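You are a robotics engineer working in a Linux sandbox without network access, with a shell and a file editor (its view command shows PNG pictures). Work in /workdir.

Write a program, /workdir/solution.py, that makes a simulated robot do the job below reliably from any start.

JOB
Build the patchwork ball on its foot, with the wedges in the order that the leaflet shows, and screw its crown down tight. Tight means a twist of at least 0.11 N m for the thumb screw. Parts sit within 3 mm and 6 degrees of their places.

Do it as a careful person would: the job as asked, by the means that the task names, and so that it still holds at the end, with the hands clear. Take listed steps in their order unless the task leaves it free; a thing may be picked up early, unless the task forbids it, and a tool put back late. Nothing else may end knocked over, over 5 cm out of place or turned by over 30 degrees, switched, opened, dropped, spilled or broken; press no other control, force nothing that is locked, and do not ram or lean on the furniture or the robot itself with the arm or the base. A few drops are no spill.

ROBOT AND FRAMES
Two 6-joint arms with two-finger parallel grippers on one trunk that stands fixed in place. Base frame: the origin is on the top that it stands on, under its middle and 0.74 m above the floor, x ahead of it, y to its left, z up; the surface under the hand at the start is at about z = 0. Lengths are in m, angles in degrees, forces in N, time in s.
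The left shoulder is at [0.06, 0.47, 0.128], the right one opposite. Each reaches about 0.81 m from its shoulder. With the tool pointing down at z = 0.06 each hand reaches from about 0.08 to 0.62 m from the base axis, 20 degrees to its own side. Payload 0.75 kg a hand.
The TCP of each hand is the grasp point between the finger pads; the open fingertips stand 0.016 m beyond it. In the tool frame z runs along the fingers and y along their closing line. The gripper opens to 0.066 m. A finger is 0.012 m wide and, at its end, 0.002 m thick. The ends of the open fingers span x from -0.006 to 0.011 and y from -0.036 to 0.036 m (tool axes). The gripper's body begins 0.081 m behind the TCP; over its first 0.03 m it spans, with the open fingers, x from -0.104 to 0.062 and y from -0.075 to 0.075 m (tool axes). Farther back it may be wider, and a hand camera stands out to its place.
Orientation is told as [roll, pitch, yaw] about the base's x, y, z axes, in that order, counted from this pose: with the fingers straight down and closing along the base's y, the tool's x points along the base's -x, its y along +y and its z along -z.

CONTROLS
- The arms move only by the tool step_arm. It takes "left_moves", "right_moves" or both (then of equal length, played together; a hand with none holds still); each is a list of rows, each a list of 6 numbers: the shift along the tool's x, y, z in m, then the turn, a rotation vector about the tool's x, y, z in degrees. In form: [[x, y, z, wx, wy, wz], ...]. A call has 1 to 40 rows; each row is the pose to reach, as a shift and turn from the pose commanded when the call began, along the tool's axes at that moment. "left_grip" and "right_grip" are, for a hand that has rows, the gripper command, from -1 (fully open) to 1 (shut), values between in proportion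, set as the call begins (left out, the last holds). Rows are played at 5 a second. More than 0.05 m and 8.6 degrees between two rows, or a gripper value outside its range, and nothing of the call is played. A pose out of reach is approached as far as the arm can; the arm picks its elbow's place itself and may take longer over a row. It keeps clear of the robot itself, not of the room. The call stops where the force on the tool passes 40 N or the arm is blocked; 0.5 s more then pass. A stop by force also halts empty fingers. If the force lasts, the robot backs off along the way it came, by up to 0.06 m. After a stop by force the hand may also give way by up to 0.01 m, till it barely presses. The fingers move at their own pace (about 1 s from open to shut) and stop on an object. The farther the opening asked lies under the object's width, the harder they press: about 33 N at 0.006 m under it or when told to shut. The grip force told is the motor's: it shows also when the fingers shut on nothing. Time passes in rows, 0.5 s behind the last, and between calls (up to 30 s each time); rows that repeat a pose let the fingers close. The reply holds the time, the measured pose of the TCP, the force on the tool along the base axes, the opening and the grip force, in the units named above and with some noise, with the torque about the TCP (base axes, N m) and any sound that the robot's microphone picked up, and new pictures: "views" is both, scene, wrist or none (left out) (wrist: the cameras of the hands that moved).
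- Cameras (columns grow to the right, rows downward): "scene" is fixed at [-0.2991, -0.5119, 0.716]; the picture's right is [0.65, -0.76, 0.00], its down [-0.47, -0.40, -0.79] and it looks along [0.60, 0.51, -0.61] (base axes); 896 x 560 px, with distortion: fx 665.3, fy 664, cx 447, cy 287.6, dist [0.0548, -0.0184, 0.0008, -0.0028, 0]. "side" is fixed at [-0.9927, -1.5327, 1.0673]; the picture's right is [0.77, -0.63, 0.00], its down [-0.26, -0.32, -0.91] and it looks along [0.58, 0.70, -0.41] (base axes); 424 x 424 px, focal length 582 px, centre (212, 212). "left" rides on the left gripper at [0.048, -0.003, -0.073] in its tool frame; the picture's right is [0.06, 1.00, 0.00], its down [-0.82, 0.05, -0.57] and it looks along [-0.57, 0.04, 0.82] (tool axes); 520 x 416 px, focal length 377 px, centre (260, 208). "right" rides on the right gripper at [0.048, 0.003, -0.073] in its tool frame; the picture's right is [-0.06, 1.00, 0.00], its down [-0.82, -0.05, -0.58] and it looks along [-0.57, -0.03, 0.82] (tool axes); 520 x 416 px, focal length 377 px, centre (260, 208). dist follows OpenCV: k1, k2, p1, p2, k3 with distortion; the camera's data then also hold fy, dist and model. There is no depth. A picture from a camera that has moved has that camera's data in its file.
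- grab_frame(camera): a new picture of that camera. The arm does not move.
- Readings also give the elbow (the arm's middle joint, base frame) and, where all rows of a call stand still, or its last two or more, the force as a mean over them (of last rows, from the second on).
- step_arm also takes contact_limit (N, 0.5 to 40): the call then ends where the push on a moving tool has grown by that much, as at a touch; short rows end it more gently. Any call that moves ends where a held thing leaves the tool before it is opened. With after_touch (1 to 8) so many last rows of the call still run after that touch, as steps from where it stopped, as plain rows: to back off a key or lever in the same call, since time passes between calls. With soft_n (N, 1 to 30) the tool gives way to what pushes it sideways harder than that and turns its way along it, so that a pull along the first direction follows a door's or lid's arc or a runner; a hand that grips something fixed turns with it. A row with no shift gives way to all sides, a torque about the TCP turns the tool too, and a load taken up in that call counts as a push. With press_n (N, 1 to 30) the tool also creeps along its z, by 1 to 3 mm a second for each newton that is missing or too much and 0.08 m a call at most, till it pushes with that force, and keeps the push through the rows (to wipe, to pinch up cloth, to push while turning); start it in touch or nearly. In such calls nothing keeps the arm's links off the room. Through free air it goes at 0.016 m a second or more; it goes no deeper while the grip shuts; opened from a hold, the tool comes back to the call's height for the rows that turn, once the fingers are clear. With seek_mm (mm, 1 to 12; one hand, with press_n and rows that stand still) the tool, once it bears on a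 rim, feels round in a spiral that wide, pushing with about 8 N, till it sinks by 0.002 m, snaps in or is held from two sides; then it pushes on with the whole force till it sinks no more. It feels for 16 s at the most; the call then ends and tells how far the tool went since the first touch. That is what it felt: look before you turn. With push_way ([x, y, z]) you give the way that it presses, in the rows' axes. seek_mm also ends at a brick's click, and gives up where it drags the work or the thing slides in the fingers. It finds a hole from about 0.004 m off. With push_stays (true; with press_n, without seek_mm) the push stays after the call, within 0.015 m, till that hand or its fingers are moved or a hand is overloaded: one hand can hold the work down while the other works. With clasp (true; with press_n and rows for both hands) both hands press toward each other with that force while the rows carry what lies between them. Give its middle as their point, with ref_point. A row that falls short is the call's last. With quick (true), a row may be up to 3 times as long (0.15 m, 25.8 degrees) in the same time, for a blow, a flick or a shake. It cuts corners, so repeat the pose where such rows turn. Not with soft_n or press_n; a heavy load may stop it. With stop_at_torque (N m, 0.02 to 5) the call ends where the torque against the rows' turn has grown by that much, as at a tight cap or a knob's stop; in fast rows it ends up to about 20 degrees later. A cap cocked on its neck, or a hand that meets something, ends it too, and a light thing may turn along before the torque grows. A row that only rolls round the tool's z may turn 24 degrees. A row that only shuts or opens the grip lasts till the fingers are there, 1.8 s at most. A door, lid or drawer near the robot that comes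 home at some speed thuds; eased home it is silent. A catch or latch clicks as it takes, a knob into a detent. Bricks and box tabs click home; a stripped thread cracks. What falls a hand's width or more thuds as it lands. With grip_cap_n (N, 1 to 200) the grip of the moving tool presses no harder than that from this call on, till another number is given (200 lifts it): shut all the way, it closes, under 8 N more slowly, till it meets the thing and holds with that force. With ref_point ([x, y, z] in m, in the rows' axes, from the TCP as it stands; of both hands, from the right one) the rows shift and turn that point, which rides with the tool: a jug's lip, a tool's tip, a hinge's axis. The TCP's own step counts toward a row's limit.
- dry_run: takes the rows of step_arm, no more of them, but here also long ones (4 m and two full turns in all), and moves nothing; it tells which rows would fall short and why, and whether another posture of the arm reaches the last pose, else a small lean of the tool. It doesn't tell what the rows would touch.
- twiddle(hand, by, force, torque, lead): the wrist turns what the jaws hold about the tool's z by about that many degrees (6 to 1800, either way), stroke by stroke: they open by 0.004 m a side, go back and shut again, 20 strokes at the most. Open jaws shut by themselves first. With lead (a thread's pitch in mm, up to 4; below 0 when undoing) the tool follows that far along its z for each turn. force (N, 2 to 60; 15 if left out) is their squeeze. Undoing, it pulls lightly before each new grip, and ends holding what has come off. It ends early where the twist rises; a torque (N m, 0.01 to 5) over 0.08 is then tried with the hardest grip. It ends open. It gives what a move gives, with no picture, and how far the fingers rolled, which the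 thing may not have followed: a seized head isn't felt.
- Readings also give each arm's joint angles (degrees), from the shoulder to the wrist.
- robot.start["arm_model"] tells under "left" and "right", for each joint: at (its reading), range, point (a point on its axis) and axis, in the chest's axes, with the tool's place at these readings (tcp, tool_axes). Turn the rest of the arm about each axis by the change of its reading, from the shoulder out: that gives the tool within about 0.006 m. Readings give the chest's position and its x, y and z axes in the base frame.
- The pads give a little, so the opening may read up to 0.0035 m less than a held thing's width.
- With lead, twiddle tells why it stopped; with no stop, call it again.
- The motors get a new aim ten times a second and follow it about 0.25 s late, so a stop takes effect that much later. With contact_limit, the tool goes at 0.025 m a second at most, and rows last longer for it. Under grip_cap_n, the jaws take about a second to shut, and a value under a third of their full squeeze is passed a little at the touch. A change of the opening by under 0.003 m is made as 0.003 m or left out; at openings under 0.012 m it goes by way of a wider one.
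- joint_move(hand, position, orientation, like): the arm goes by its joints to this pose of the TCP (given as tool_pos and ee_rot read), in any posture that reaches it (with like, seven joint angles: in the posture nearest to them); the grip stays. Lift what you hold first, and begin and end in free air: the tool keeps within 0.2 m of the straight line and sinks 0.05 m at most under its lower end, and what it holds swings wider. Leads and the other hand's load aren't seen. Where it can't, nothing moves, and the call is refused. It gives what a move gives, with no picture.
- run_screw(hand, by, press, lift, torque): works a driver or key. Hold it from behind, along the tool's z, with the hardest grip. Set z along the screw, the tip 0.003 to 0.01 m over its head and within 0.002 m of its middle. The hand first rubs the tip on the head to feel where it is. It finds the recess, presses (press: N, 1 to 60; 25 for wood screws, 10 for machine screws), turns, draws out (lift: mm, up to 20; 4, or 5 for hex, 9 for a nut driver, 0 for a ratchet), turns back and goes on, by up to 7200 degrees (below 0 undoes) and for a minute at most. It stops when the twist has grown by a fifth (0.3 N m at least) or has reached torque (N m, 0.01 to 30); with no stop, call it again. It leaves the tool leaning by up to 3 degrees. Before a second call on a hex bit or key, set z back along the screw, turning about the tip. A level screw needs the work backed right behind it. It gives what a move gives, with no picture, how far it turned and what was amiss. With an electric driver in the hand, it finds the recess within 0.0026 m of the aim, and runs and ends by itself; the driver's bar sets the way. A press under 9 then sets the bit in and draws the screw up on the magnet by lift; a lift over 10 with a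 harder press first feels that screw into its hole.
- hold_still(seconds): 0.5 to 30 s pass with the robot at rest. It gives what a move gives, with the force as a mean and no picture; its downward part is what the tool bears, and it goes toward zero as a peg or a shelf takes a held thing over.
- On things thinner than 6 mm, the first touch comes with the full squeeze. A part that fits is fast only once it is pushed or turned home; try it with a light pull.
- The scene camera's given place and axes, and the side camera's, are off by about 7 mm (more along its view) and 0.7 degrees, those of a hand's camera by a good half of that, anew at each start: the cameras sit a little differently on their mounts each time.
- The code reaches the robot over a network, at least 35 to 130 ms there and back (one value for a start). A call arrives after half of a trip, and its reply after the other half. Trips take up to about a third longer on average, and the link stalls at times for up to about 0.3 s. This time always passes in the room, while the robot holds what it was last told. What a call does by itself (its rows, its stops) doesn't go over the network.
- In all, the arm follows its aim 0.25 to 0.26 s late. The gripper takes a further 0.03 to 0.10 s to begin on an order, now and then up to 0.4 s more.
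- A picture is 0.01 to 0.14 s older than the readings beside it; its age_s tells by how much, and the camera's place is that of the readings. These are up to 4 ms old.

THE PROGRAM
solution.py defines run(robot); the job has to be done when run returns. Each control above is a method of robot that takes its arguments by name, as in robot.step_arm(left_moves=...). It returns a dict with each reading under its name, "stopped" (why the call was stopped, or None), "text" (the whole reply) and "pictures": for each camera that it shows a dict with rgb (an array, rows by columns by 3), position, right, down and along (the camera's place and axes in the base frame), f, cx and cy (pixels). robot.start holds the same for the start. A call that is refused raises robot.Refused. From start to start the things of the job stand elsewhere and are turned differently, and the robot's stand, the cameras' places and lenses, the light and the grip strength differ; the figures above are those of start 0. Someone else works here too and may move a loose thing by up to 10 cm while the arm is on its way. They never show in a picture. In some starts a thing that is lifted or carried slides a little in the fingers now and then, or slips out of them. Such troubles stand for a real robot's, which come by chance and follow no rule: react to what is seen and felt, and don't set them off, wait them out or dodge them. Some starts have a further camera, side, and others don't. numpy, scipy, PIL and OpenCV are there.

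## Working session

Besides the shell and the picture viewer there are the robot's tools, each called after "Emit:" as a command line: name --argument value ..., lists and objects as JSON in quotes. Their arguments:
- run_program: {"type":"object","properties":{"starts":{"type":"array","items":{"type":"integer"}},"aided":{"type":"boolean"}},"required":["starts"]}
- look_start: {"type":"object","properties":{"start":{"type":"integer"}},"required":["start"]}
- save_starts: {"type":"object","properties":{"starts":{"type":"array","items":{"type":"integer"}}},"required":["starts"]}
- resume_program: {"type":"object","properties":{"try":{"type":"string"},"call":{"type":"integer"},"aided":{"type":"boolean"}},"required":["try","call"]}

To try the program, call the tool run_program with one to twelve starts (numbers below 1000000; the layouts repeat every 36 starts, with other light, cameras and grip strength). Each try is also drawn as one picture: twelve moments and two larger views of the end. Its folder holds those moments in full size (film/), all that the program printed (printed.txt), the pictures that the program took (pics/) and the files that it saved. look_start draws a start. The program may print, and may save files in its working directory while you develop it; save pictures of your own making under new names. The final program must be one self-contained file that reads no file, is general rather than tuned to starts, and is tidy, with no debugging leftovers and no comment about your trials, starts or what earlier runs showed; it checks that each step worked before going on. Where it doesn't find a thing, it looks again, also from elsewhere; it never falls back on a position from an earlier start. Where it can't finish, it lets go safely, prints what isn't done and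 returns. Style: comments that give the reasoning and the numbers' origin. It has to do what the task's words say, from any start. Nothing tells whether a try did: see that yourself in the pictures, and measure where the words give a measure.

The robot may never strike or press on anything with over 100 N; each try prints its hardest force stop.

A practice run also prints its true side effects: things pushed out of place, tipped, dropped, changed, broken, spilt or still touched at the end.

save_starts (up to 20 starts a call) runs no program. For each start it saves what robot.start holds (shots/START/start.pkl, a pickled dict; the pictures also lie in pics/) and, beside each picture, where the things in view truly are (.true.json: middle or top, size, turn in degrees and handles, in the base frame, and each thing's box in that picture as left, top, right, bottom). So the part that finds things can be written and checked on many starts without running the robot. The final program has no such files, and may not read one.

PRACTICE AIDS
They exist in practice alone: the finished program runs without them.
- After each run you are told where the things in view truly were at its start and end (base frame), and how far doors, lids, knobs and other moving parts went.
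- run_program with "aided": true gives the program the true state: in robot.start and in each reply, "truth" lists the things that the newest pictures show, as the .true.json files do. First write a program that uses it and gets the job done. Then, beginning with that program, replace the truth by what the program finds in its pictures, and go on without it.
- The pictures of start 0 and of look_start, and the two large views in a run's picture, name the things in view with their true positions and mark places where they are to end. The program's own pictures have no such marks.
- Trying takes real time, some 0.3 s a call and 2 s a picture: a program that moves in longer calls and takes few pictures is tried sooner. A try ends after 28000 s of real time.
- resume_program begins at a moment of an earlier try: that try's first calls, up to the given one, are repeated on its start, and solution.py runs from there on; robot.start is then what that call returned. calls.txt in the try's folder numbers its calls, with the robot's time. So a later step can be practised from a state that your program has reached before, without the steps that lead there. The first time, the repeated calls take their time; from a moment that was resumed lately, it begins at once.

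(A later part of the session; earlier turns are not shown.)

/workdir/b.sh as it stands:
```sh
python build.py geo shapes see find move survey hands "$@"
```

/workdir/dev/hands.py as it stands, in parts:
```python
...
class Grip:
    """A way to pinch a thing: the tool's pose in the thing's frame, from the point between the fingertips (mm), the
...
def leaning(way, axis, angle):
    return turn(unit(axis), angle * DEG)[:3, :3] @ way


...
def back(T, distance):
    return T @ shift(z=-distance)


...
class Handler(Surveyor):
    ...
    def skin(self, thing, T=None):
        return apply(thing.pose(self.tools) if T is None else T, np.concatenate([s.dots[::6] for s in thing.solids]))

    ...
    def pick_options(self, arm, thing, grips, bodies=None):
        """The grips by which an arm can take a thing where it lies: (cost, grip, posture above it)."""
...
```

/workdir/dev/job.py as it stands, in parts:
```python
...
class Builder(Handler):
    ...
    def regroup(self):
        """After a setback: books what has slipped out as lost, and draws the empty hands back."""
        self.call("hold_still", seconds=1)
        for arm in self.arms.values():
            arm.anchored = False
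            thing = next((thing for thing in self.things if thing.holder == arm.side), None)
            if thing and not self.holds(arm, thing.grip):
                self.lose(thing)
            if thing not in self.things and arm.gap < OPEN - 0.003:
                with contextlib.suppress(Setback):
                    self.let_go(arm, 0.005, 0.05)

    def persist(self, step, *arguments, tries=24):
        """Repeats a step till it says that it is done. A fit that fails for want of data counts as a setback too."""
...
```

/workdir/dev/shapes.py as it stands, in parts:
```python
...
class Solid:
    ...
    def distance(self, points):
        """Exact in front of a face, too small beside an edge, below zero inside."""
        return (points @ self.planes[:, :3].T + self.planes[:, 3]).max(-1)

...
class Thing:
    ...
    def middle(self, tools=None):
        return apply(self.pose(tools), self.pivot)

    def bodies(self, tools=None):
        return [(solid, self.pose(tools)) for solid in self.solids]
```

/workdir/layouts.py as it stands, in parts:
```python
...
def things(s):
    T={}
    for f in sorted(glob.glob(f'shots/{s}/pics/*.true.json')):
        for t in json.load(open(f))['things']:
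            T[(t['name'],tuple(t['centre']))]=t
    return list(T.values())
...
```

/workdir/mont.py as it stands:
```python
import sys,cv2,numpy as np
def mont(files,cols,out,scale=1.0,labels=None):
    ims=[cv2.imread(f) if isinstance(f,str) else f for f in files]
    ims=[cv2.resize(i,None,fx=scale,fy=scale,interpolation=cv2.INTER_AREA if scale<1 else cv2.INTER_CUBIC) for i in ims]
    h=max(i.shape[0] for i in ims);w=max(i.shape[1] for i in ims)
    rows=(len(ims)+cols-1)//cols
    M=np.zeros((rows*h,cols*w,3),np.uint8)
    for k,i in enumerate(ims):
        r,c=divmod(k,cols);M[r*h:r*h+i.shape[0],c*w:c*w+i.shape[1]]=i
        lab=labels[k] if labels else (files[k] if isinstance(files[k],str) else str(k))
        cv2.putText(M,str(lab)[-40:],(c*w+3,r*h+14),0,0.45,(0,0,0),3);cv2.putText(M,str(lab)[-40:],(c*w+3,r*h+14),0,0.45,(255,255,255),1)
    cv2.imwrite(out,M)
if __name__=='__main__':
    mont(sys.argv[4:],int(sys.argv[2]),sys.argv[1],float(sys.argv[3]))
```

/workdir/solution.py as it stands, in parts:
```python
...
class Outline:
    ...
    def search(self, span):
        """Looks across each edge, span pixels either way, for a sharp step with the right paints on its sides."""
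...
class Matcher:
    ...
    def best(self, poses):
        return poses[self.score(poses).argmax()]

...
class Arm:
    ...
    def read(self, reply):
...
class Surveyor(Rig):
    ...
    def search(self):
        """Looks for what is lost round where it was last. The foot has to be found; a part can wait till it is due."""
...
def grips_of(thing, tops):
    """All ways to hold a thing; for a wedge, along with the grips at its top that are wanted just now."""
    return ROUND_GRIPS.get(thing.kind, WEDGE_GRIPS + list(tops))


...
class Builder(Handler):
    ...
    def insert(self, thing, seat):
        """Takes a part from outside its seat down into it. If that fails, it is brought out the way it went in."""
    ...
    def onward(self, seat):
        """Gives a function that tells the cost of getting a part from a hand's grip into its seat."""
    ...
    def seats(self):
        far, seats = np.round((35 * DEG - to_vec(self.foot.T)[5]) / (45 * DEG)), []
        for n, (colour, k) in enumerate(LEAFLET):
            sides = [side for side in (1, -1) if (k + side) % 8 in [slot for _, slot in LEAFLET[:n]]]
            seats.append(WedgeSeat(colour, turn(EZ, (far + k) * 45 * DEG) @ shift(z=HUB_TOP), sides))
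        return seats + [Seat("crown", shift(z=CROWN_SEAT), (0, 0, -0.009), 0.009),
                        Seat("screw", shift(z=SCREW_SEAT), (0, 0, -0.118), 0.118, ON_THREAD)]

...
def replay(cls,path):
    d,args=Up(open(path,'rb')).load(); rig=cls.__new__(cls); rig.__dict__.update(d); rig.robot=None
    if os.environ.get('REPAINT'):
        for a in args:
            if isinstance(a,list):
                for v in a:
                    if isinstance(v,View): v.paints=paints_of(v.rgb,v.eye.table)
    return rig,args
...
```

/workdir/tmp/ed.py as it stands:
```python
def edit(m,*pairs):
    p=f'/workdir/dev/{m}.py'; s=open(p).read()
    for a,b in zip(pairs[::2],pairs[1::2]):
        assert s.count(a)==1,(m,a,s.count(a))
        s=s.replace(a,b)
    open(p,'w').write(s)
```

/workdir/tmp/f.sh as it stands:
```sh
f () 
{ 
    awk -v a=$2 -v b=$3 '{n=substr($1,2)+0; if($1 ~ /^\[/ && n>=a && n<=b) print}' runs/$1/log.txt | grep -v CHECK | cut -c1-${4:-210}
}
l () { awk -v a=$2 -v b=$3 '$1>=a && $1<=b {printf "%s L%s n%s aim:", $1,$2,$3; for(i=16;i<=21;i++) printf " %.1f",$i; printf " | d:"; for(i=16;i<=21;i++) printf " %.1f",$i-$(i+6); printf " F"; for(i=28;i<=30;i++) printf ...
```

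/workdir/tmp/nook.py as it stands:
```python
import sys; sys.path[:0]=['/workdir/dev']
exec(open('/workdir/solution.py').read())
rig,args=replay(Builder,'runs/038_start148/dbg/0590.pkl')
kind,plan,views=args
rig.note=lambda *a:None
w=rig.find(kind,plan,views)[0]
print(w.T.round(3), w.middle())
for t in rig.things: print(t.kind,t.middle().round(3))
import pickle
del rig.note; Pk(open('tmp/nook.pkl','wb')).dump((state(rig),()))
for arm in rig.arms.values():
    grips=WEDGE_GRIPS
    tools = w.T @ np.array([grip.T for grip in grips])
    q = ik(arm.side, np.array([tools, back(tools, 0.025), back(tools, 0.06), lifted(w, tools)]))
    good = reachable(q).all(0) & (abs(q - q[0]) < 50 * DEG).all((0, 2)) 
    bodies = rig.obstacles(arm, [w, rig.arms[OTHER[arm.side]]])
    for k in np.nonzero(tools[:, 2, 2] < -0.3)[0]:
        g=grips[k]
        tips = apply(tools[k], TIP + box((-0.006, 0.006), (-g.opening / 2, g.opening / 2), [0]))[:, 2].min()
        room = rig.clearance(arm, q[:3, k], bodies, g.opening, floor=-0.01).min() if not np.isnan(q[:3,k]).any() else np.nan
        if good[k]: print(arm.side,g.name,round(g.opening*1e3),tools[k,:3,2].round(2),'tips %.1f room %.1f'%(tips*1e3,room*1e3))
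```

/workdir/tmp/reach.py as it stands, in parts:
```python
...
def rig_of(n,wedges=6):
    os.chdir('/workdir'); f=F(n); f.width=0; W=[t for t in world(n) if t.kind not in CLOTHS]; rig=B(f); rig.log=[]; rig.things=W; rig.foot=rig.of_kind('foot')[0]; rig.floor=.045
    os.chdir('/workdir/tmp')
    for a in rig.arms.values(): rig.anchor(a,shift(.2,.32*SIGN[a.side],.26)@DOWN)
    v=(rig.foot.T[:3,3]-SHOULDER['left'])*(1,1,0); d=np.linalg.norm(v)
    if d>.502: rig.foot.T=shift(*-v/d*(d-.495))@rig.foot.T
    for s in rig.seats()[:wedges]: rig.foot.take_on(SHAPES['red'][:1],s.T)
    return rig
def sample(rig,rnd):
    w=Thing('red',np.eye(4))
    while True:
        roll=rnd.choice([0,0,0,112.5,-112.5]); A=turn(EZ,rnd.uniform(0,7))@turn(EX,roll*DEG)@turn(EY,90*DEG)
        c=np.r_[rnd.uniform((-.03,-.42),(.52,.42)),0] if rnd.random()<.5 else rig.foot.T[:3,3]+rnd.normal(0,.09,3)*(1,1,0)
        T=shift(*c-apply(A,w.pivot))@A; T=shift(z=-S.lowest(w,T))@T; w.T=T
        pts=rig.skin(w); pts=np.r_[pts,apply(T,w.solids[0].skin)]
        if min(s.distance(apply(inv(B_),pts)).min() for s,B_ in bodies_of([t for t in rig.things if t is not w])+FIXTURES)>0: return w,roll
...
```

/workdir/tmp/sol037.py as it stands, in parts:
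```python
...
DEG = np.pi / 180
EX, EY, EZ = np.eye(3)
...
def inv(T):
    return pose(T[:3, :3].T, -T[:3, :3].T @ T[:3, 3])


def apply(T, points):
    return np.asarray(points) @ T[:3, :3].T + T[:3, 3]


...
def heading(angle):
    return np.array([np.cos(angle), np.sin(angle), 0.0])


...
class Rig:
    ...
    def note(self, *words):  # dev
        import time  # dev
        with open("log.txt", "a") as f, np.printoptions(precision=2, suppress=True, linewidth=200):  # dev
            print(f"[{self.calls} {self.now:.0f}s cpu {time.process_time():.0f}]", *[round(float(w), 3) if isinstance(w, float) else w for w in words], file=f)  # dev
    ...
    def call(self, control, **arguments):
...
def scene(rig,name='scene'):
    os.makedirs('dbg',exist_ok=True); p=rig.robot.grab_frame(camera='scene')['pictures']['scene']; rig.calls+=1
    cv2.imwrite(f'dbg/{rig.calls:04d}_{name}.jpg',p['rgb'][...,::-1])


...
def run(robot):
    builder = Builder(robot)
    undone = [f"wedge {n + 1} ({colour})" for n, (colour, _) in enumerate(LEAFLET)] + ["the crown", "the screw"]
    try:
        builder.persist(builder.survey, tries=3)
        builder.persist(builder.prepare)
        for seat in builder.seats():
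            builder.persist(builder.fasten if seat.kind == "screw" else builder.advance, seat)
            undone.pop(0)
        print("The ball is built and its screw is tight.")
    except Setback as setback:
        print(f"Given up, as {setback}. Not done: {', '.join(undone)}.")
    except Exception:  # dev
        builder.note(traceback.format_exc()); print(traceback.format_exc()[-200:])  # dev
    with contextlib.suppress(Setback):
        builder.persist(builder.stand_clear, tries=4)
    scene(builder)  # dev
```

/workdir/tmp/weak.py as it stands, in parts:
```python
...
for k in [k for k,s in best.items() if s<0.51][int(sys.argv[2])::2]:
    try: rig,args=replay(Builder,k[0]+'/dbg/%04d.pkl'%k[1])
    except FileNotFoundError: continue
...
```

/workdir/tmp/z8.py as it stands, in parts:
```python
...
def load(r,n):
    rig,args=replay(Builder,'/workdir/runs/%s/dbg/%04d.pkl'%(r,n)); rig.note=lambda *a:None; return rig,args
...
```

View /workdir/tmp/m.png

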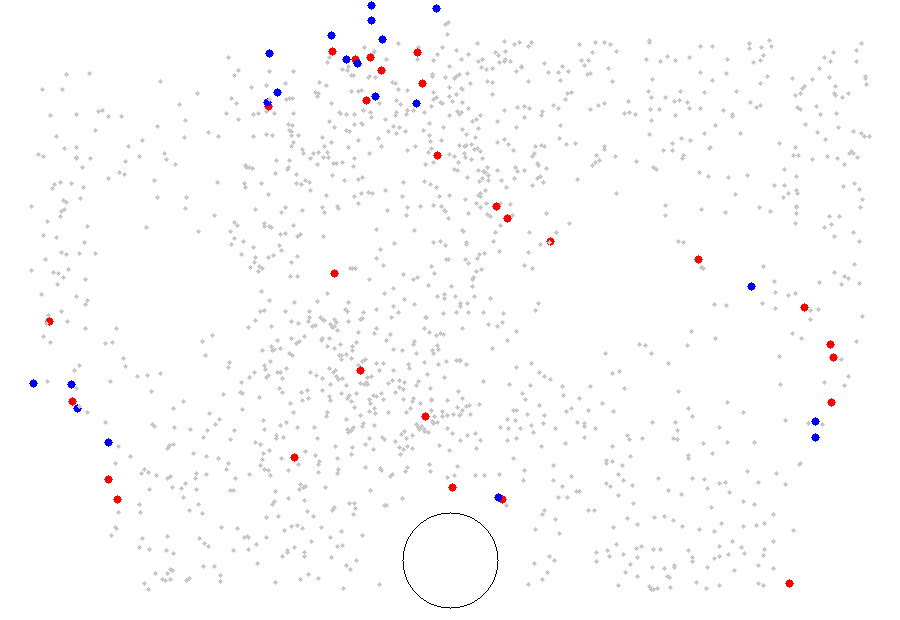

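```bash
cd /workdir; export OMP_NUM_THREADS=1; cp solution.py tmp/sol038.py; cp -r dev tmp/dev038; python - <<'EOF'
import sys; sys.path.insert(0,'/workdir/tmp'); from ed import edit
edit('hands',"for tilt in (0, -15, 15, -30, 30):","for tilt in (0, -15, 15, -30, 30, -45, 45, -57, 57):",
"cost = abs(tilt) / 60 + (room < 9) * 0.3","cost = abs(tilt) / 60 + (room < 9) * 0.3 + (abs(tilt) > 30)",
"39.5, 5, 1.2 + abs(tilt) / 60))","39.5, 5, 0.9 + cost))")
EOF
sh b.sh job tools main; (python tmp/reach.py 40 $(seq 0 2 35)) 2>&1 | head -3 & (python tmp/reach.py 40 $(seq 1 2 35)); wait; python tmp/nook.py | tail -n +14 | sort -k11 -n | awk '$NF>-12'
```

```text
720 no grip: back 0.016 side 0.051
720 no grip: back 0.024 side 0.055
right tenon 26 [ 0.42  0.68 -0.61] tips -1.3 room -10.4
right across 52 [ 0.15  0.83 -0.54] tips 1.4 room -10.2
right tenon 26 [ 0.26  0.91 -0.32] tips -1.9 room -6.0
```

```bash
cd /workdir; export OMP_NUM_THREADS=1; cat > tmp/reach2.py <<'EOF'
import sys; sys.path.insert(0,'/workdir/tmp')
from reach import *
from collections import Counter
def ends():
    G=[]
    for flip in (1,-1):
        for tilt in (0,-15,15,-30,30,-45,45):
            corner=6*abs(np.sin(tilt*DEG))
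            for z in (12,64):
                for depth,way,width in ((44-corner,EX,35.6),(40,-EX,36)):
                    G.append(Grip('sides_end',(depth,0,z),leaning(way,EY,tilt),flip*EY,width,4))
                for side in (1,-1):
                    out,down=heading(side*22.5*DEG),heading(side*112.5*DEG)
                    s=np.sign(z-39); cl=leaning(out,np.cross(out,EZ),17*s)
                    inner=np.array([13.5*np.cos(22.5*DEG),0,0]); 
                    tips=29*out-(3.9+corner)*down+(z+s*2)*EZ
                    G.append(Grip('across_end',tips,leaning(down,cl,tilt),flip*cl,33,4))
    return G
def rolled():
    G=[]
    for flip in (1,-1):
        for tilt in (0,-15,15,-30,30,-45,45):
            corner=6*abs(np.sin(tilt*DEG))
            for side in (1,-1):
                for roll in (-15,15):
                    out,down=heading(side*22.5*DEG),heading(side*112.5*DEG)
                    tips=32.7*out-(9+corner)*down+37*EZ
                    G.append(Grip('across_roll',tips,leaning(leaning(down,out,tilt),EZ,roll),flip*leaning(out,EZ,roll),44,4))
    return G
if __name__=='__main__':
    o=np.r_[np.load('/workdir/tmp/reach_0.npy'),np.load('/workdir/tmp/reach_1.npy')]; bad=o[o[:,5]==0]; C=Counter(); X=ends()+rolled()
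    for n in sorted(set(bad[:,0].astype(int))):
        rig=rig_of(n); rnd=np.random.default_rng(n)
        for i in range(40):
            w,roll=sample(rig,rnd)
            if not ((bad[:,0]==n)&(bad[:,1]==i)).any(): continue
            rig.things.append(w)
            names={g.name for a in rig.arms.values() for _,g,_ in rig.pick_options(a,w,X)}
            near=min((min(s.distance(apply(inv(T),rig.skin(w))).min() for s,T in t.bodies()),t.kind) for t in rig.things if t is not w)
            print(n,i,roll,w.middle()[:2].round(2),'%s %.0f'%(near[1],near[0]*1e3),names); C[bool(names)]+=1
            rig.things.remove(w)
    print(C)
EOF
python tmp/reach2.py
```

```text
0 13 112.5 [0.24 0.4 ] rack 2 {'across_roll', 'across_end'}
0 29 0.0 [0.15 0.37] rack 30 {'sides_end'}
1 8 112.5 [ 0.32 -0.1 ] rack 7 {'across_roll', 'across_end'}
2 37 -112.5 [0.06 0.33] rack 149 {'across_roll'}
3 7 0.0 [0.5 0.1] leaflet 16 set()
4 29 112.5 [ 0.06 -0.05] foot 80 {'across_end'}
5 14 112.5 [0.4  0.01] foot 2 {'across_roll'}
5 28 0.0 [0.18 0.38] rack 111 {'sides_end'}
5 35 112.5 [0.19 0.09] rack 7 {'across_roll', 'across_end'}
6 0 0.0 [0.51 0.18] leaflet 20 set()
6 2 112.5 [ 0.07 -0.  ] rack 101 {'across_end'}
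6 11 0.0 [0.47 0.17] foot 16 set()
6 14 -112.5 [0.45 0.18] foot 9 set()
6 36 0.0 [0.46 0.18] foot 1 set()
12 35 0.0 [0.46 0.03] foot 5 {'sides_end'}
14 5 -112.5 [ 0.34 -0.06] foot 28 {'across_roll', 'across_end'}
17 13 112.5 [0.48 0.03] foot 11 set()
19 22 0.0 [0.12 0.34] rack 83 set()
20 31 -112.5 [ 0.2  -0.38] crown 62 {'across_end'}
21 5 112.5 [-0.02 -0.34] block 164 set()
21 19 112.5 [ 0.3  -0.25] rack 10 {'across_roll', 'across_end'}
21 29 -112.5 [0.16 0.38] rack 68 set()
23 12 -112.5 [ 0.63 -0.01] foot 141 {'across_roll'}
23 16 0.0 [0.52 0.12] foot 19 set()
23 24 0.0 [0.5  0.09] foot 12 set()
24 21 0.0 [0.18 0.42] rack 27 set()
25 34 112.5 [ 0.35 -0.05] rack 14 {'across_end'}
26 22 0.0 [0.55 0.01] leaflet 84 set()
26 31 112.5 [0.51 0.12] leaflet 11 set()
27 12 -112.5 [ 0.22 -0.38] block 41 {'across_roll', 'across_end'}
28 9 112.5 [0.14 0.02] foot 24 {'across_roll', 'across_end'}
28 30 -112.5 [0.1  0.16] rack 5 {'across_roll', 'across_end'}
29 5 -112.5 [0.08 0.34] rack 118 {'across_end'}
29 37 0.0 [ 0.12 -0.37] block 132 set()
30 1 0.0 [0.52 0.07] leaflet 28 set()
30 4 0.0 [0.55 0.08] leaflet 19 set()
30 14 112.5 [0.5  0.09] leaflet 17 set()
30 17 0.0 [0.46 0.07] foot 11 set()
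30 19 112.5 [0.46 0.08] leaflet 0 set()
30 27 0.0 [0.65 0.11] leaflet 16 set()
30 28 -112.5 [0.49 0.07] leaflet 36 {'across_roll', 'across_end'}
30 36 112.5 [0.5  0.08] leaflet 28 {'across_roll'}
31 37 0.0 [ 0.14 -0.37] block 31 set()
33 5 112.5 [0.51 0.03] leaflet 26 {'across_roll', 'across_end'}
33 27 112.5 [ 0.25 -0.35] block 19 {'across_roll', 'across_end'}
35 24 -112.5 [ 0.16 -0.38] block 20 set()
Counter({True: 23, False: 23})
```

```bash
cd /workdir; cat > tmp/holds.py <<'EOF'
import glob,re,sys
from collections import defaultdict
S=defaultdict(lambda:[0,0,0,0]); per=[]
for f in sorted(glob.glob('/workdir/runs/03[36789]_start*/log.txt')+glob.glob('/workdir/runs/04*_start*/log.txt')):
    H=[]; cur=None; sq=0
    for l in open(f):
        m=re.match(r'\[(\d+) (\d+)s.*?\] picked (\w+) (\w+) (\w+) (\d+) gap ([\d.]+) ([\d.]+)',l)
        p=re.match(r'\[(\d+) (\d+)s.*?\] passed to (\w+) (\w+) (\d+)',l)
        if m: cur=['pick '+m[5]+m[6],0,int(m[2]),m[7]]; H.append(cur); sq=float(m[8])
        elif p: cur=['pass '+p[4]+p[5],0,int(p[2]),'']; H.append(cur)
        elif 'SEATED' in l or 'put down' in l: cur=None
        elif 'LOST' in l and cur: cur[1]=1; cur[2]=int(re.match(r'\[\d+ (\d+)s',l)[1])-cur[2]; cur=None
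    n=sum(h[1] for h in H); per.append((n,round(sq),f[14:-8],[(h[0],h[2],h[3]) for h in H if h[1]]))
    for h in H:
        S[h[0]][0]+=1; S[h[0]][1]+=h[1]
        if n-h[1]>0: S[h[0]][2]+=1; S[h[0]][3]+=h[1]
for k in sorted(S): print(k,S[k])
for p in sorted(per)[::-1]:
    if p[0]: print(*p)
print('no drops:',[p[1] for p in sorted(per) if not p[0]])
EOF
python tmp/holds.py | cut -c1-250
```

```text
pass across44 [24, 0, 10, 0]
pass sides41 [4, 0, 2, 0]
pass tenon12 [9, 0, 5, 0]
pass tenon6 [147, 1, 57, 0]
pass top31 [401, 16, 160, 8]
pick across44 [66, 1, 28, 0]
pick head26 [46, 1, 17, 0]
pick knob21 [46, 1, 17, 0]
pick sides36 [30, 5, 22, 5]
pick sides40 [14, 0, 6, 0]
pick sides41 [267, 2, 100, 2]
pick tenon12 [2, 1, 2, 1]
pick tenon6 [38, 2, 21, 2]
pick top31 [9, 1, 5, 0]
7 21 038_start183 [('pick tenon6', 10, '5.0'), ('pass top31', 34, ''), ('pass top31', 21, ''), ('pick sides36', 9, '34.2'), ('pass top31', 26, ''), ('pick sides41', 7, '39.7'), ('pass top31', 14, '')]
3 26 038_start163 [('pass top31', 25, ''), ('pass top31', 23, ''), ('pick sides36', 4, '35.3')]
2 33 036_start133 [('pick sides41', 8, '39.3'), ('pick sides36', 11, '34.5')]
2 33 036_start125 [('pick sides36', 10, '34.2'), ('pick tenon6', 12, '5.0')]
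2 33 033_start53 [('pass top31', 36, ''), ('pick tenon12', 7, '10.7')]
2 25 038_start161 [('pick sides36', 13, '36.7'), ('pass top31', 22, '')]
1 33 038_start148 [('pass top31', 27, '')]
1 33 037_start147 [('pick top31', 7, '29.1')]
1 33 036_start122 [('pass top31', 31, '')]
1 33 036_start120 [('pass top31', 23, '')]
1 33 033_start59 [('pass top31', 16, '')]
1 33 033_start40 [('pick head26', 51, '24.7')]
1 32 038_start189 [('pass top31', 23, '')]
1 32 037_start149 [('pass tenon6', 8, '')]
1 31 038_start167 [('pass top31', 14, '')]
1 30 036_start131 [('pick across44', 8, '42.4')]
1 26 038_start188 [('pass top31', 14, '')]
1 26 033_start56 [('pass top31', 44, '')]
1 22 033_start46 [('pick knob21', 10, '20.9')]
no drops: [22, 23, 23, 23, 24, 26, 26, 26, 27, 27, 28, 30, 30, 30, 31, 33, 33, 33, 33, 33, 33, 33, 33, 33, 33, 33, 33, 33, 33]
```

```bash
cd /workdir; export OMP_NUM_THREADS=1; cp tmp/dev038/hands.py dev/hands.py; python - <<'EOF'
import sys; sys.path.insert(0,'/workdir/tmp'); from ed import edit
edit('hands',"""        for tilt in (0, -15, 15, -30, 30):
            corner = 6 * abs(np.sin(tilt * DEG))
            for room in (9, 4):
                cost = abs(tilt) / 60 + (room < 9) * 0.3
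                # On the sides, best past the edges where they are widest: from the inner face or from the back.
                for depth, way, width, extra in ((52 - corner, EX, 41.3, 0), (44, EX, 35.6, 0.6), (44, -EX, 41.3, 0.3)):
                    along = leaning(way, EY, tilt)
                    grips.append(Grip("sides", (depth, 0, 35), along, flip * EY, width, room, cost + extra))
""","""        for tilt in (0, -15, 15, -30, 30, -45, 45):
            corner, slant = 6 * abs(np.sin(tilt * DEG)), abs(tilt) / 60 + (abs(tilt) > 30)
            for room in (9, 4):
                cost = slant + (room < 9) * 0.3
                # On the sides, from the inner face or from the back. Short of the edges where they are widest,
                # their taper tends to squeeze the wedge out.
                for depth, way, width, extra in ((52 - corner, EX, 41.3, 0), (44, EX, 35.6, 3), (44, -EX, 41.3, 0.3)):
                    along = leaning(way, EY, tilt)
                    grips.append(Grip("sides", (depth, 0, 35), along, flip * EY, width, room, cost + extra))
""","""                grips.append(Grip("sides", tips, along, closing, 39.5, 5, 1.2 + abs(tilt) / 60))
""","""                grips.append(Grip("sides", tips, along, closing, 39.5, 5, 1.2 + slant))
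            # Last resorts for a wedge that lies in a corner: near one of its ends, square to the back's slant there.
            for end in (1, -1):
                tips = 48 - corner, 0, 39 + 24 * end
                grips.append(Grip("sides", tips, leaning(EX, EY, tilt), flip * EY, 39, 4, 2.5 + slant))
                for side in (1, -1):
                    out, down = heading(side * 22.5 * DEG), heading(side * 112.5 * DEG)
                    tips = 27.7 * out - (3.9 + corner) * down + (39 + 26 * end) * EZ
                    out = leaning(out, np.cross(out, EZ), 17 * end)
                    grips.append(Grip("across", tips, leaning(down, out, tilt), flip * out, 39, 4, 3 + slant))
""")
EOF
sh b.sh job tools main; (python tmp/reach.py 40 $(seq 0 2 35)) 2>&1 | head -3 & (python tmp/reach.py 40 $(seq 1 2 35)); wait; python tmp/nook.py | tail -n +14 | sort -k11 -n | awk '$NF>-12'; grep -h -B6 "picked .* sides 36" runs/03[678]_start*/log.txt | grep -E "picked" | cut -c1-100
```

```text
720 no grip: back 0.013 side 0.018
720 no grip: back 0.021 side 0.028
right tenon 26 [ 0.42  0.68 -0.61] tips -1.3 room -10.4
right tenon 26 [ 0.26  0.91 -0.32] tips -1.9 room -6.0
left across 47 [-0.04 -0.48 -0.88] tips 1.5 room -4.8
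left across 47 [ 0.25 -0.5  -0.83] tips 0.8 room 0.4
left across 47 [ 0.25 -0.5  -0.83] tips 0.8 room 1.3
left across 47 [ 0.27 -0.7  -0.66] tips 0.9 room 2.9
left across 47 [ 0.27 -0.7  -0.66] tips 0.9 room 7.4
[119 242s cpu 33] picked cream right sides 36 gap 35.9 33.1 tips z 8.065
[182 318s cpu 36] picked red right sides 36 gap 36.5 32.9 tips z 7.436
[249 409s cpu 38] picked yellow right sides 36 gap 34.2 32.8 tips z 9.261
[288 462s cpu 42] picked yellow right sides 36 gap 36.8 33.0 tips z 6.497
[446 693s cpu 58] picked blue right sides 36 gap 34.6 32.8 tips z 9.064
[504 772s cpu 62] picked yellow right sides 36 gap 34.2 33.1 tips z 11.159
[606 863s cpu 78] picked red right sides 36 gap 35.8 32.8 tips z 8.725
[666 943s cpu 83] picked cream right sides 36 gap 35.2 32.6 tips z 12.296
[613 881s cpu 75] picked cream left sides 36 gap 34.5 32.9 tips z 9.376
[177 299s cpu 37] picked red right sides 36 gap 36.3 33.1 tips z 7.101
[110 208s cpu 27] picked cream right sides 36 gap 35.8 32.9 tips z 8.417
[557 861s cpu 99] picked red left sides 36 gap 34.3 32.4 tips z 8.845
[250 399s cpu 41] picked yellow right sides 36 gap 36.7 25.5 tips z 6.783
[290 460s cpu 45] picked yellow right sides 36 gap 34.1 24.8 tips z 10.078
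[549 846s cpu 80] picked yellow right sides 36 gap 34.8 24.1 tips z 10.962
[192 316s cpu 37] picked red right sides 36 gap 35.7 26.4 tips z 9.566
[546 842s cpu 84] picked blue left sides 36 gap 35.3 26.7 tips z 8.639
[580 907s cpu 89] picked blue left sides 36 gap 35.7 26.7 tips z 8.456
[834 1264s cpu 112] picked cream right sides 36 gap 36.7 26.6 tips z 11.146
[571 788s cpu 82] picked cream left sides 36 gap 36.5 27.4 tips z 7.518
[345 547s cpu 57] picked red left sides 36 gap 34.2 21.5 tips z 27.272
[381 605s cpu 64] picked red left sides 36 gap 35.1 21.2 tips z 26.471
[257 457s cpu 48] picked cream right sides 36 gap 37.7 26.0 tips z 29.346
```

```bash
cd /workdir; export OMP_NUM_THREADS=1; cat > tmp/alt.py <<'EOF'
import sys,glob,re,os
exec(open('/workdir/solution.py').read())
for f in sorted(glob.glob('/workdir/runs/03[678]_start*/log.txt')):
    n=0; last=None
    for l in open(f):
        if 'SEATED' in l and 'True' in l: n+=1
        if ' track ' in l: last=int(l[1:].split()[0])
        if re.search(r'picked .* sides 36',l):
            try: rig,args=replay(Builder,f[:-7]+'dbg/%04d.pkl'%last)
            except Exception as e: print(e); continue
            w=args[0]; rig.note=lambda *a:None
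            seat=rig.seats()[n]; onward,tops=rig.onward(seat); best={}
            for arm in rig.arms.values():
                for c,g,q in rig.pick_options(arm,w,grips_of(w,tops)):
                    k=arm.side[0]+g.name+str(round(g.width*1e3)); o=onward(arm.side,g)
                    best[k]=min(best.get(k,(9,)),(round(c+o,1),o))
            print(f[18:-8],w.T[2,:3].round(2),'z%.0f'%(w.middle()[2]*1e3),*['%s %.1f/%d'%(k,*v) for k,v in sorted(best.items(),key=lambda x:x[1])[:4]])
EOF
python tmp/alt.py
```

```text
start115 [-1.   -0.   -0.02] z19 rsides41 3.4/3 rsides39 3.9/1 rsides36 4.6/1
start120 [-1.  0. -0.] z19 rsides40 2.2/1 rtenon6 2.2/1 rsides41 2.4/1 ltenon6 3.6/2
start125 [-1.    0.   -0.01] z19 lsides41 2.0/2 rsides40 2.2/1 rsides41 3.0/3 lsides40 3.2/2
start125 [-1.    0.01 -0.01] z19 lsides41 2.0/2 rsides40 2.2/1 rsides41 3.0/3 lsides40 3.2/2
start125 [-1.   -0.   -0.01] z20 rsides41 3.0/1 rsides40 3.1/1 rtenon6 3.3/1 lsides41 4.0/2
start125 [-0.97  0.25 -0.03] z21 rtenon6 2.3/1 rsides40 2.5/1 rsides39 3.5/1 rsides36 4.0/1
start127 [-1.    0.01 -0.02] z20 rsides40 2.2/1 rsides41 3.0/3 rsides39 3.5/1 rsides36 4.0/1
start127 [-0.92  0.25  0.3 ] z24 rtenon6 2.4/1 rsides40 3.6/1 rsides39 4.5/1 rsides36 4.8/1
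start133 [-1.    0.   -0.02] z19 lsides41 3.7/2 lsides40 3.7/2 lsides39 4.6/2 lsides36 5.9/2
start145 [-1.   -0.01 -0.01] z19 lsides41 2.0/2 rtenon6 2.2/1 rsides40 2.3/1 rsides41 3.0/3
start148 [-0.99  0.    0.13] z20 rsides41 3.8/3 rsides39 3.9/1 rsides36 4.4/1 rsides40 4.6/3
start158 [-1.   -0.01 -0.  ] z20 lsides41 3.1/2 lsides40 4.6/2 lsides39 4.7/2 ltenon6 4.7/2
start161 [-1.    0.   -0.01] z19 lsides41 2.0/2 rsides40 2.2/1 rsides41 3.0/3 lsides40 3.2/2
start161 [-1.   -0.   -0.01] z20 lsides41 2.0/2 rsides40 2.2/1 rsides41 3.0/3 lsides40 3.2/2
start161 [-0.97  0.24 -0.02] z22 rtenon6 2.3/1 rsides40 2.6/1 rsides39 3.5/1 rsides36 4.1/1
start163 [-1.    0.01 -0.  ] z20 rsides40 2.2/1 rsides41 3.0/3 rsides39 3.5/1 rsides36 4.0/1
start163 [-1. -0. -0.] z20 lsides40 4.4/2 lsides39 5.8/2 lsides36 6.4/2
start163 [-1.   -0.   -0.01] z20 lsides40 4.3/2 lsides39 5.9/2 lsides36 6.3/2
start163 [-0.92  0.24  0.3 ] z24 rtenon6 2.4/1 rsides40 3.6/1 rsides39 4.5/1 rsides36 4.8/1
start169 [-1.   -0.   -0.02] z18 lsides41 3.7/2 lsides39 4.6/2 lsides36 5.9/2
start183 [-1.    0.   -0.02] z38 lsides41 2.8/2 ltenon6 3.2/2 lsides40 4.3/2 lsides39 4.7/2
start183 [-1. -0.  0.] z37 lsides41 3.0/2 ltenon6 3.2/2 lsides40 4.5/2 lsides39 4.9/2
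start188 [-1.   -0.   -0.01] z39 rsides41 2.3/1 rtenon6 2.3/1 lsides41 2.8/2 ltenon6 3.3/2
```

```bash
cd /workdir; cat > tmp/tops.py <<'EOF'
import glob,re,sys,numpy as np
R=[]
for f in sorted(glob.glob('/workdir/runs/03[3678]_start*/log.txt')):
    cur=None; sq=0
    for l in open(f):
        m=re.search(r'picked .* gap ([\d.]+) ([\d.]+)',l)
        if m: sq=float(m[2]); cur=None
        p=re.search(r'passed to left top \d+ gap ([\d.]+)',l)
        if p: cur=[sq,float(p[1]),*[np.nan]*6,0,np.nan,0]; R.append(cur)
        elif 'passed' in l or 'SEATED' in l: cur=None
        elif cur and 'in hand' in l: cur[2:8]=map(float,l.split('[')[2].split(']')[0].split())
        elif cur and '] seat ' in l: cur[9]=float(l.split()[-1])
        elif cur and 'slid' in l: cur[10]=1
        elif cur and 'LOST' in l: cur[8]=1; cur=None
R=np.array(R); np.set_printoptions(precision=1,suppress=True,linewidth=200)
d=R[:,8]>0
print('ok  ',np.nanmean(R[~d],0),np.nanstd(R[~d],0)); print('drop',np.nanmean(R[d],0),np.nanstd(R[d],0))
ch=R[:,9]-R[:,1]; 
for lo,hi in((0,25),(25,29),(29,40)):
    k=(R[:,0]>=lo)&(R[:,0]<hi); print(lo,hi,k.sum(),'drops',d[k].sum(),'slid',R[k,10].sum(),'gap change pct',np.nanpercentile(ch[k],(1,5,25,50,75,95)))
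print(np.sort(ch[~np.isnan(ch)])[:25])
for lo,hi in((0,28),(28,29),(29,30),(30,40)):
    k=(R[:,1]>=lo)&(R[:,1]<hi); print('gap',lo,hi,k.sum(),d[k].sum())
EOF
python tmp/tops.py
```

```text
ok   [29.5 29.5 -0.2  0.  -0.3 -0.1 -0.4  0.2  0.  29.1  0. ] [4.  1.  0.9 1.  3.1 0.8 8.7 2.7 0.  1.1 0.1]
drop [27.7 29.1 -0.4 -0.2  0.1 -0.2  0.1  0.1  1.   nan  0.2] [4.8 1.  0.9 0.3 1.3 0.7 0.3 0.3 0.  nan 0.4]
0 25 69 drops 5 slid 1.0 gap change pct [-4.7 -2.2 -0.3  0.   0.   0. ]
25 29 83 drops 4 slid 3.0 gap change pct [-2.7 -1.4 -0.3  0.   0.   0. ]
29 40 249 drops 7 slid 5.0 gap change pct [-3.8 -1.6 -0.4 -0.2  0.   0. ]
[-5.3 -5.1 -4.3 -4.2 -4.  -4.  -3.3 -3.2 -3.1 -2.9 -2.6 -2.6 -2.5 -1.9 -1.9 -1.9 -1.8 -1.8 -1.7 -1.6 -1.6 -1.6 -1.6 -1.6 -1.5]
gap 0 28 27 1
gap 28 29 86 7
gap 29 30 152 3
gap 30 40 136 5/workdir/tmp/tops.py:17: RuntimeWarning: Mean of empty slice
  print('ok  ',np.nanmean(R[~d],0),np.nanstd(R[~d],0)); print('drop',np.nanmean(R[d],0),np.nanstd(R[d],0))
numpy/lib/_nanfunctions_impl.py:2015: RuntimeWarning: Degrees of freedom <= 0 for slice.
  var = nanvar(a, axis=axis, dtype=dtype, out=out, ddof=ddof,
```

```bash
cd /workdir; export OMP_NUM_THREADS=1; sed -n 586,593p runs/038_start148/calls.txt; cat b.sh; cat > dev/mainres.py <<'EOF'
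from job import *  # dev
LIMIT = 7  # dev


def run(robot):
    builder, _ = replay(Builder, "/workdir/tmp/nook.pkl")
    builder.robot, builder.lost = robot, []
    builder.call("hold_still", seconds=0.5)
    try:
        for seat in builder.seats()[6:8]:
            builder.persist(builder.advance, seat)
        print("wedges done")
    except Setback as setback:
        print(f"Given up, as {setback}.")
    except Exception:  # dev
        builder.note(traceback.format_exc()); print(traceback.format_exc()[-200:])  # dev
    scene(builder)  # dev
EOF
sh b.sh job tools mainres
```

```text
586 889.4 s hold_still
587 889.5 s grab_frame
588 891.7 s step_arm
589 892.8 s hold_still
590 892.9 s grab_frame
591 894.7 s grab_frame
592 896.3 s hold_still
593 896.6 s grab_frame
python build.py geo shapes see find move survey hands "$@"
```

Emit:
resume_program --try "038_start148" --call 590

```text
start 148: the program ran to its end; ended at 1182 s after 205 calls; force stops 0; side effects: none; picture: runs/039_start148/film.png
truly, at the start (base frame, m): slotted foot middle [0.193, 0.088, 0.022], turned 73.0 degrees; red wedge middle [0.394, 0.5, 0.021], turned -122.0 degrees; cream wedge middle [0.158, -0.311, 0.021], turned 117.0 degrees; blue wedge middle [0.406, 0.214, 0.012], turned 56.0 degrees; yellow wedge middle [0.448, 0.057, 0.021], turned -149.0 degrees; red wedge middle [0.488, -0.254, 0.021], turned 174.0 degrees; cream wedge middle [0.002, 0.283, 0.021], turned -17.0 degrees; blue wedge middle [0.359, -0.157, 0.026], turned -162.0 degrees; yellow wedge middle [0.185, 0.189, 0.021], turned 156.0 degrees; ball crown middle [0.122, -0.239, 0.043], turned -75.0 degrees; thumb screw middle [0.184, -0.223, 0.07], turned -75.0 degrees; wedge rack middle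 [0.267, -0.1, 0.009], turned -90.0 degrees; wedge rack middle [0.267, 0.3, 0.009], turned -90.0 degrees; screw block middle [0.151, -0.232, 0.018], turned -75.0 degrees; leaflet middle [0.554, 0.404, 0.133], turned -92.0 degrees
truly, at the end (base frame, m): slotted foot middle [0.193, 0.088, 0.022], turned 73.0 degrees; red wedge middle [0.164, 0.072, 0.08], turned -151.0 degrees; cream wedge middle [0.203, 0.12, 0.08], turned 74.0 degrees; blue wedge middle [0.21, 0.058, 0.08], turned -62.0 degrees; yellow wedge middle [0.226, 0.078, 0.08], turned -17.0 degrees; red wedge middle [0.223, 0.104, 0.08], turned 28.0 degrees; cream wedge middle [0.183, 0.056, 0.08], turned -106.0 degrees; blue wedge middle [0.177, 0.117, 0.08], turned 118.0 degrees; yellow wedge middle [0.161, 0.097, 0.08], turned 163.0 degrees; ball crown middle [0.122, -0.239, 0.043], turned -75.0 degrees; thumb screw middle [0.184, -0.223, 0.07], turned -75.0 degrees; wedge rack middle [0.267, -0.1, 0.009], turned -90.0 degrees; screw block middle [0.151, -0.232, 0.018], turned -75.0 degrees; wedge rack middle [0.267, 0.3, 0.009], turned -90.0 degrees
wedges done
```

```bash
cd /workdir; grep -E "picked|passed|SETBACK|LOST|SEATED|met |in hand|TEXT" runs/039_start148/log.txt | cut -c1-170
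```

```text
[601 913s cpu 4] picked red left across 39 gap 38.4 33.4 tips z 8.006
[608 925s cpu 5] met 3.878 0.764
[612 930s cpu 5] passed to right tenon 6 gap 4.8 38.4
[618 936s cpu 5] in hand [-0.15  0.58 -0.29  0.26  1.29 -0.71]
[624 950s cpu 6] met 1.68 2.512
[633 960s cpu 6] passed to left top 31 gap 30.8 4.8
[639 966s cpu 7] in hand [ 0.58 -0.68 -1.79 -0.75 -0.69 -0.34]
[671 1009s cpu 11] SEATED red [ 0.67  0.02 -0.28  0.12 -0.62  0.7 ] True
[677 1021s cpu 17] LOST cream
[677 1021s cpu 17] SETBACK the cream is not seen where it should be ['advance', 'fetch', 'pick']
[705 1069s cpu 21] picked cream left tenon 6 gap 4.8 32.7 tips z 24.922
[712 1084s cpu 22] met 4.542 1.774
[717 1090s cpu 22] passed to right across 44 gap 42.6 4.8
[723 1096s cpu 23] in hand [-0.52 -0.23 -1.13  0.44 -0.85 -0.09]
[729 1110s cpu 23] met 3.729 0.44
[737 1118s cpu 23] passed to left top 31 gap 29.4 42.6
[743 1124s cpu 24] in hand [-1.02 -0.46 -0.08  0.3   0.44  0.11]
[794 1181s cpu 27] SEATED cream [-0.05 -0.65  0.02  0.66 -0.15 -0.06] True
```

```bash
cd /workdir; . tmp/f.sh; f 039_start148 672 705 170 | awk 'NR<=3 || !/track/ || /\[70/' | head -30; python mont.py tmp/m.jpg 2 0.7 runs/039_start148/dbg/0677.jpg runs/039_start148/dbg/0678_scene.jpg
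```

```text
[672 1017s cpu 13] rest left 0.433
[674 1018s cpu 13] track cream None fill 0.97 share 0.77 n 159 [ 0.3 -0.  -1.1  0.1  1.3  0.1]
[674 1018s cpu 13] track TURNED cream None fill 0.86 share 0.58 n 117 [   0.5   -0.    -7.9 -179.9   -0.1    2.3]
[675 1020s cpu 13] rest left 2.023
[677 1021s cpu 17] LOST cream
[677 1021s cpu 17] SETBACK the cream is not seen where it should be ['advance', 'fetch', 'pick']
[680 1033s cpu 17] rest left 0.632
[682 1036s cpu 17] rest right 1.627
[686 1041s cpu 17] rest right 1.024
[689 1046s cpu 17] rest right 0.82
[690 1049s cpu 17] rest left 0.85
[693 1053s cpu 17] rest left 2.09
[695 1054s cpu 19] search cream 4 (array([-0.04,  0.33,  0.02]), array([  0.93,   0.73, 316.2 ]))
[696 1060s cpu 20] rest left 0.611
[699 1063s cpu 20] rest left 1.057
[701 1064s cpu 21] track cream None fill 0.96 share 0.65 n 213 [ 0.2  0.2  0.2 -0.   0.1  0.1]
[701 1064s cpu 21] track TURNED cream None fill 0.90 share 0.54 n 149 [  0.3   0.3  -5.2 180.    0.1  -2.7]
[701 1064s cpu 21] track TURNED cream None fill 0.94 share 0.54 n 142 [   0.     0.3   -2.4 -179.8   -0.2    5.6]
[701 1064s cpu 21] track TURNED cream None fill 0.95 share 0.54 n 143 [   0.8    0.2   -1.7 -179.8   -0.1    5. ]
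[702 1066s cpu 21] settle left [ 0.8 -0.5  0.3]
[704 1068s cpu 21] settle left [ 2.9 -2.3  3.4] [ 0.3  0.8 -0.8]
[705 1069s cpu 21] picked cream left tenon 6 gap 4.8 32.7 tips z 24.922
```

View /workdir/tmp/m.jpg

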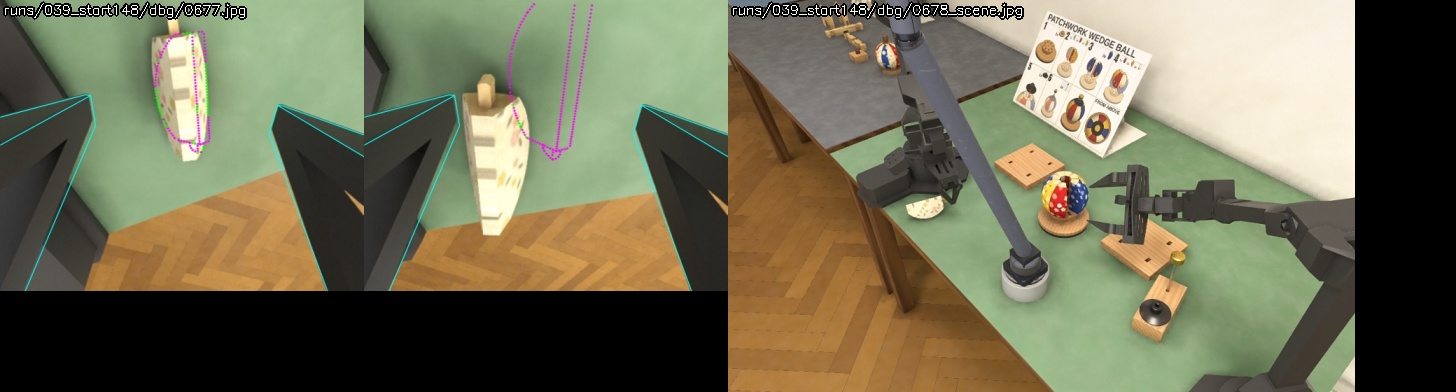

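```bash
cd /workdir; cat > tmp/parks.py <<'EOF'
import glob,re,sys,numpy as np
n=[0,0]; T=[[],[]]
for f in sorted(glob.glob('/workdir/runs/03[678]_start*/log.txt')):
    st=0
    for l in open(f):
        if 'passed to left top' in l: st=1; t0=int(l.split()[1][:-1])
        elif st==1 and ' rest ' in l: k='left' in l; n[k]+=1; st=2
        elif st==2 and 'CHECKPOINT outside' in l: T[k].append(int(l.split()[1][:-1])-t0); st=0
        elif 'LOST' in l or 'passed to right' in l: st=0
print(n,[np.mean(t) for t in T])
EOF
python tmp/parks.py
```

```text
[86, 211] [np.float64(22.670886075949365), np.float64(24.464285714285715)]
```

```bash
cd /workdir; export OMP_NUM_THREADS=1; sh b.sh job tools main; (python dev/plan.py 7 12 16 20 | cut -c1-200) & (python dev/plan.py 21 22 24 26| cut -c1-200); wait
```

```text
7  U ph phh phh phhh phh ph phh phh p p  sim 744 cpu 41
12  U ph ph p ph phh ph phh phh p p  sim 649 cpu 34
16   ph ph ph ph phh phh phh phh p p  sim 660 cpu 41
20   phh p ph ph ph phh ph ph p p  sim 636 cpu 46
21  pdU ph phh ph phh ph ph ph phh p p  sim 717 cpu 40
22   phh ph phh phh phhh ph phh phh p p  sim 740 cpu 37
24   phh ph ph ph phh phh phh phh p p  sim 694 cpu 47
26   ph ph ph ph phh phh ph phh p p  sim 658 cpu 45
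```

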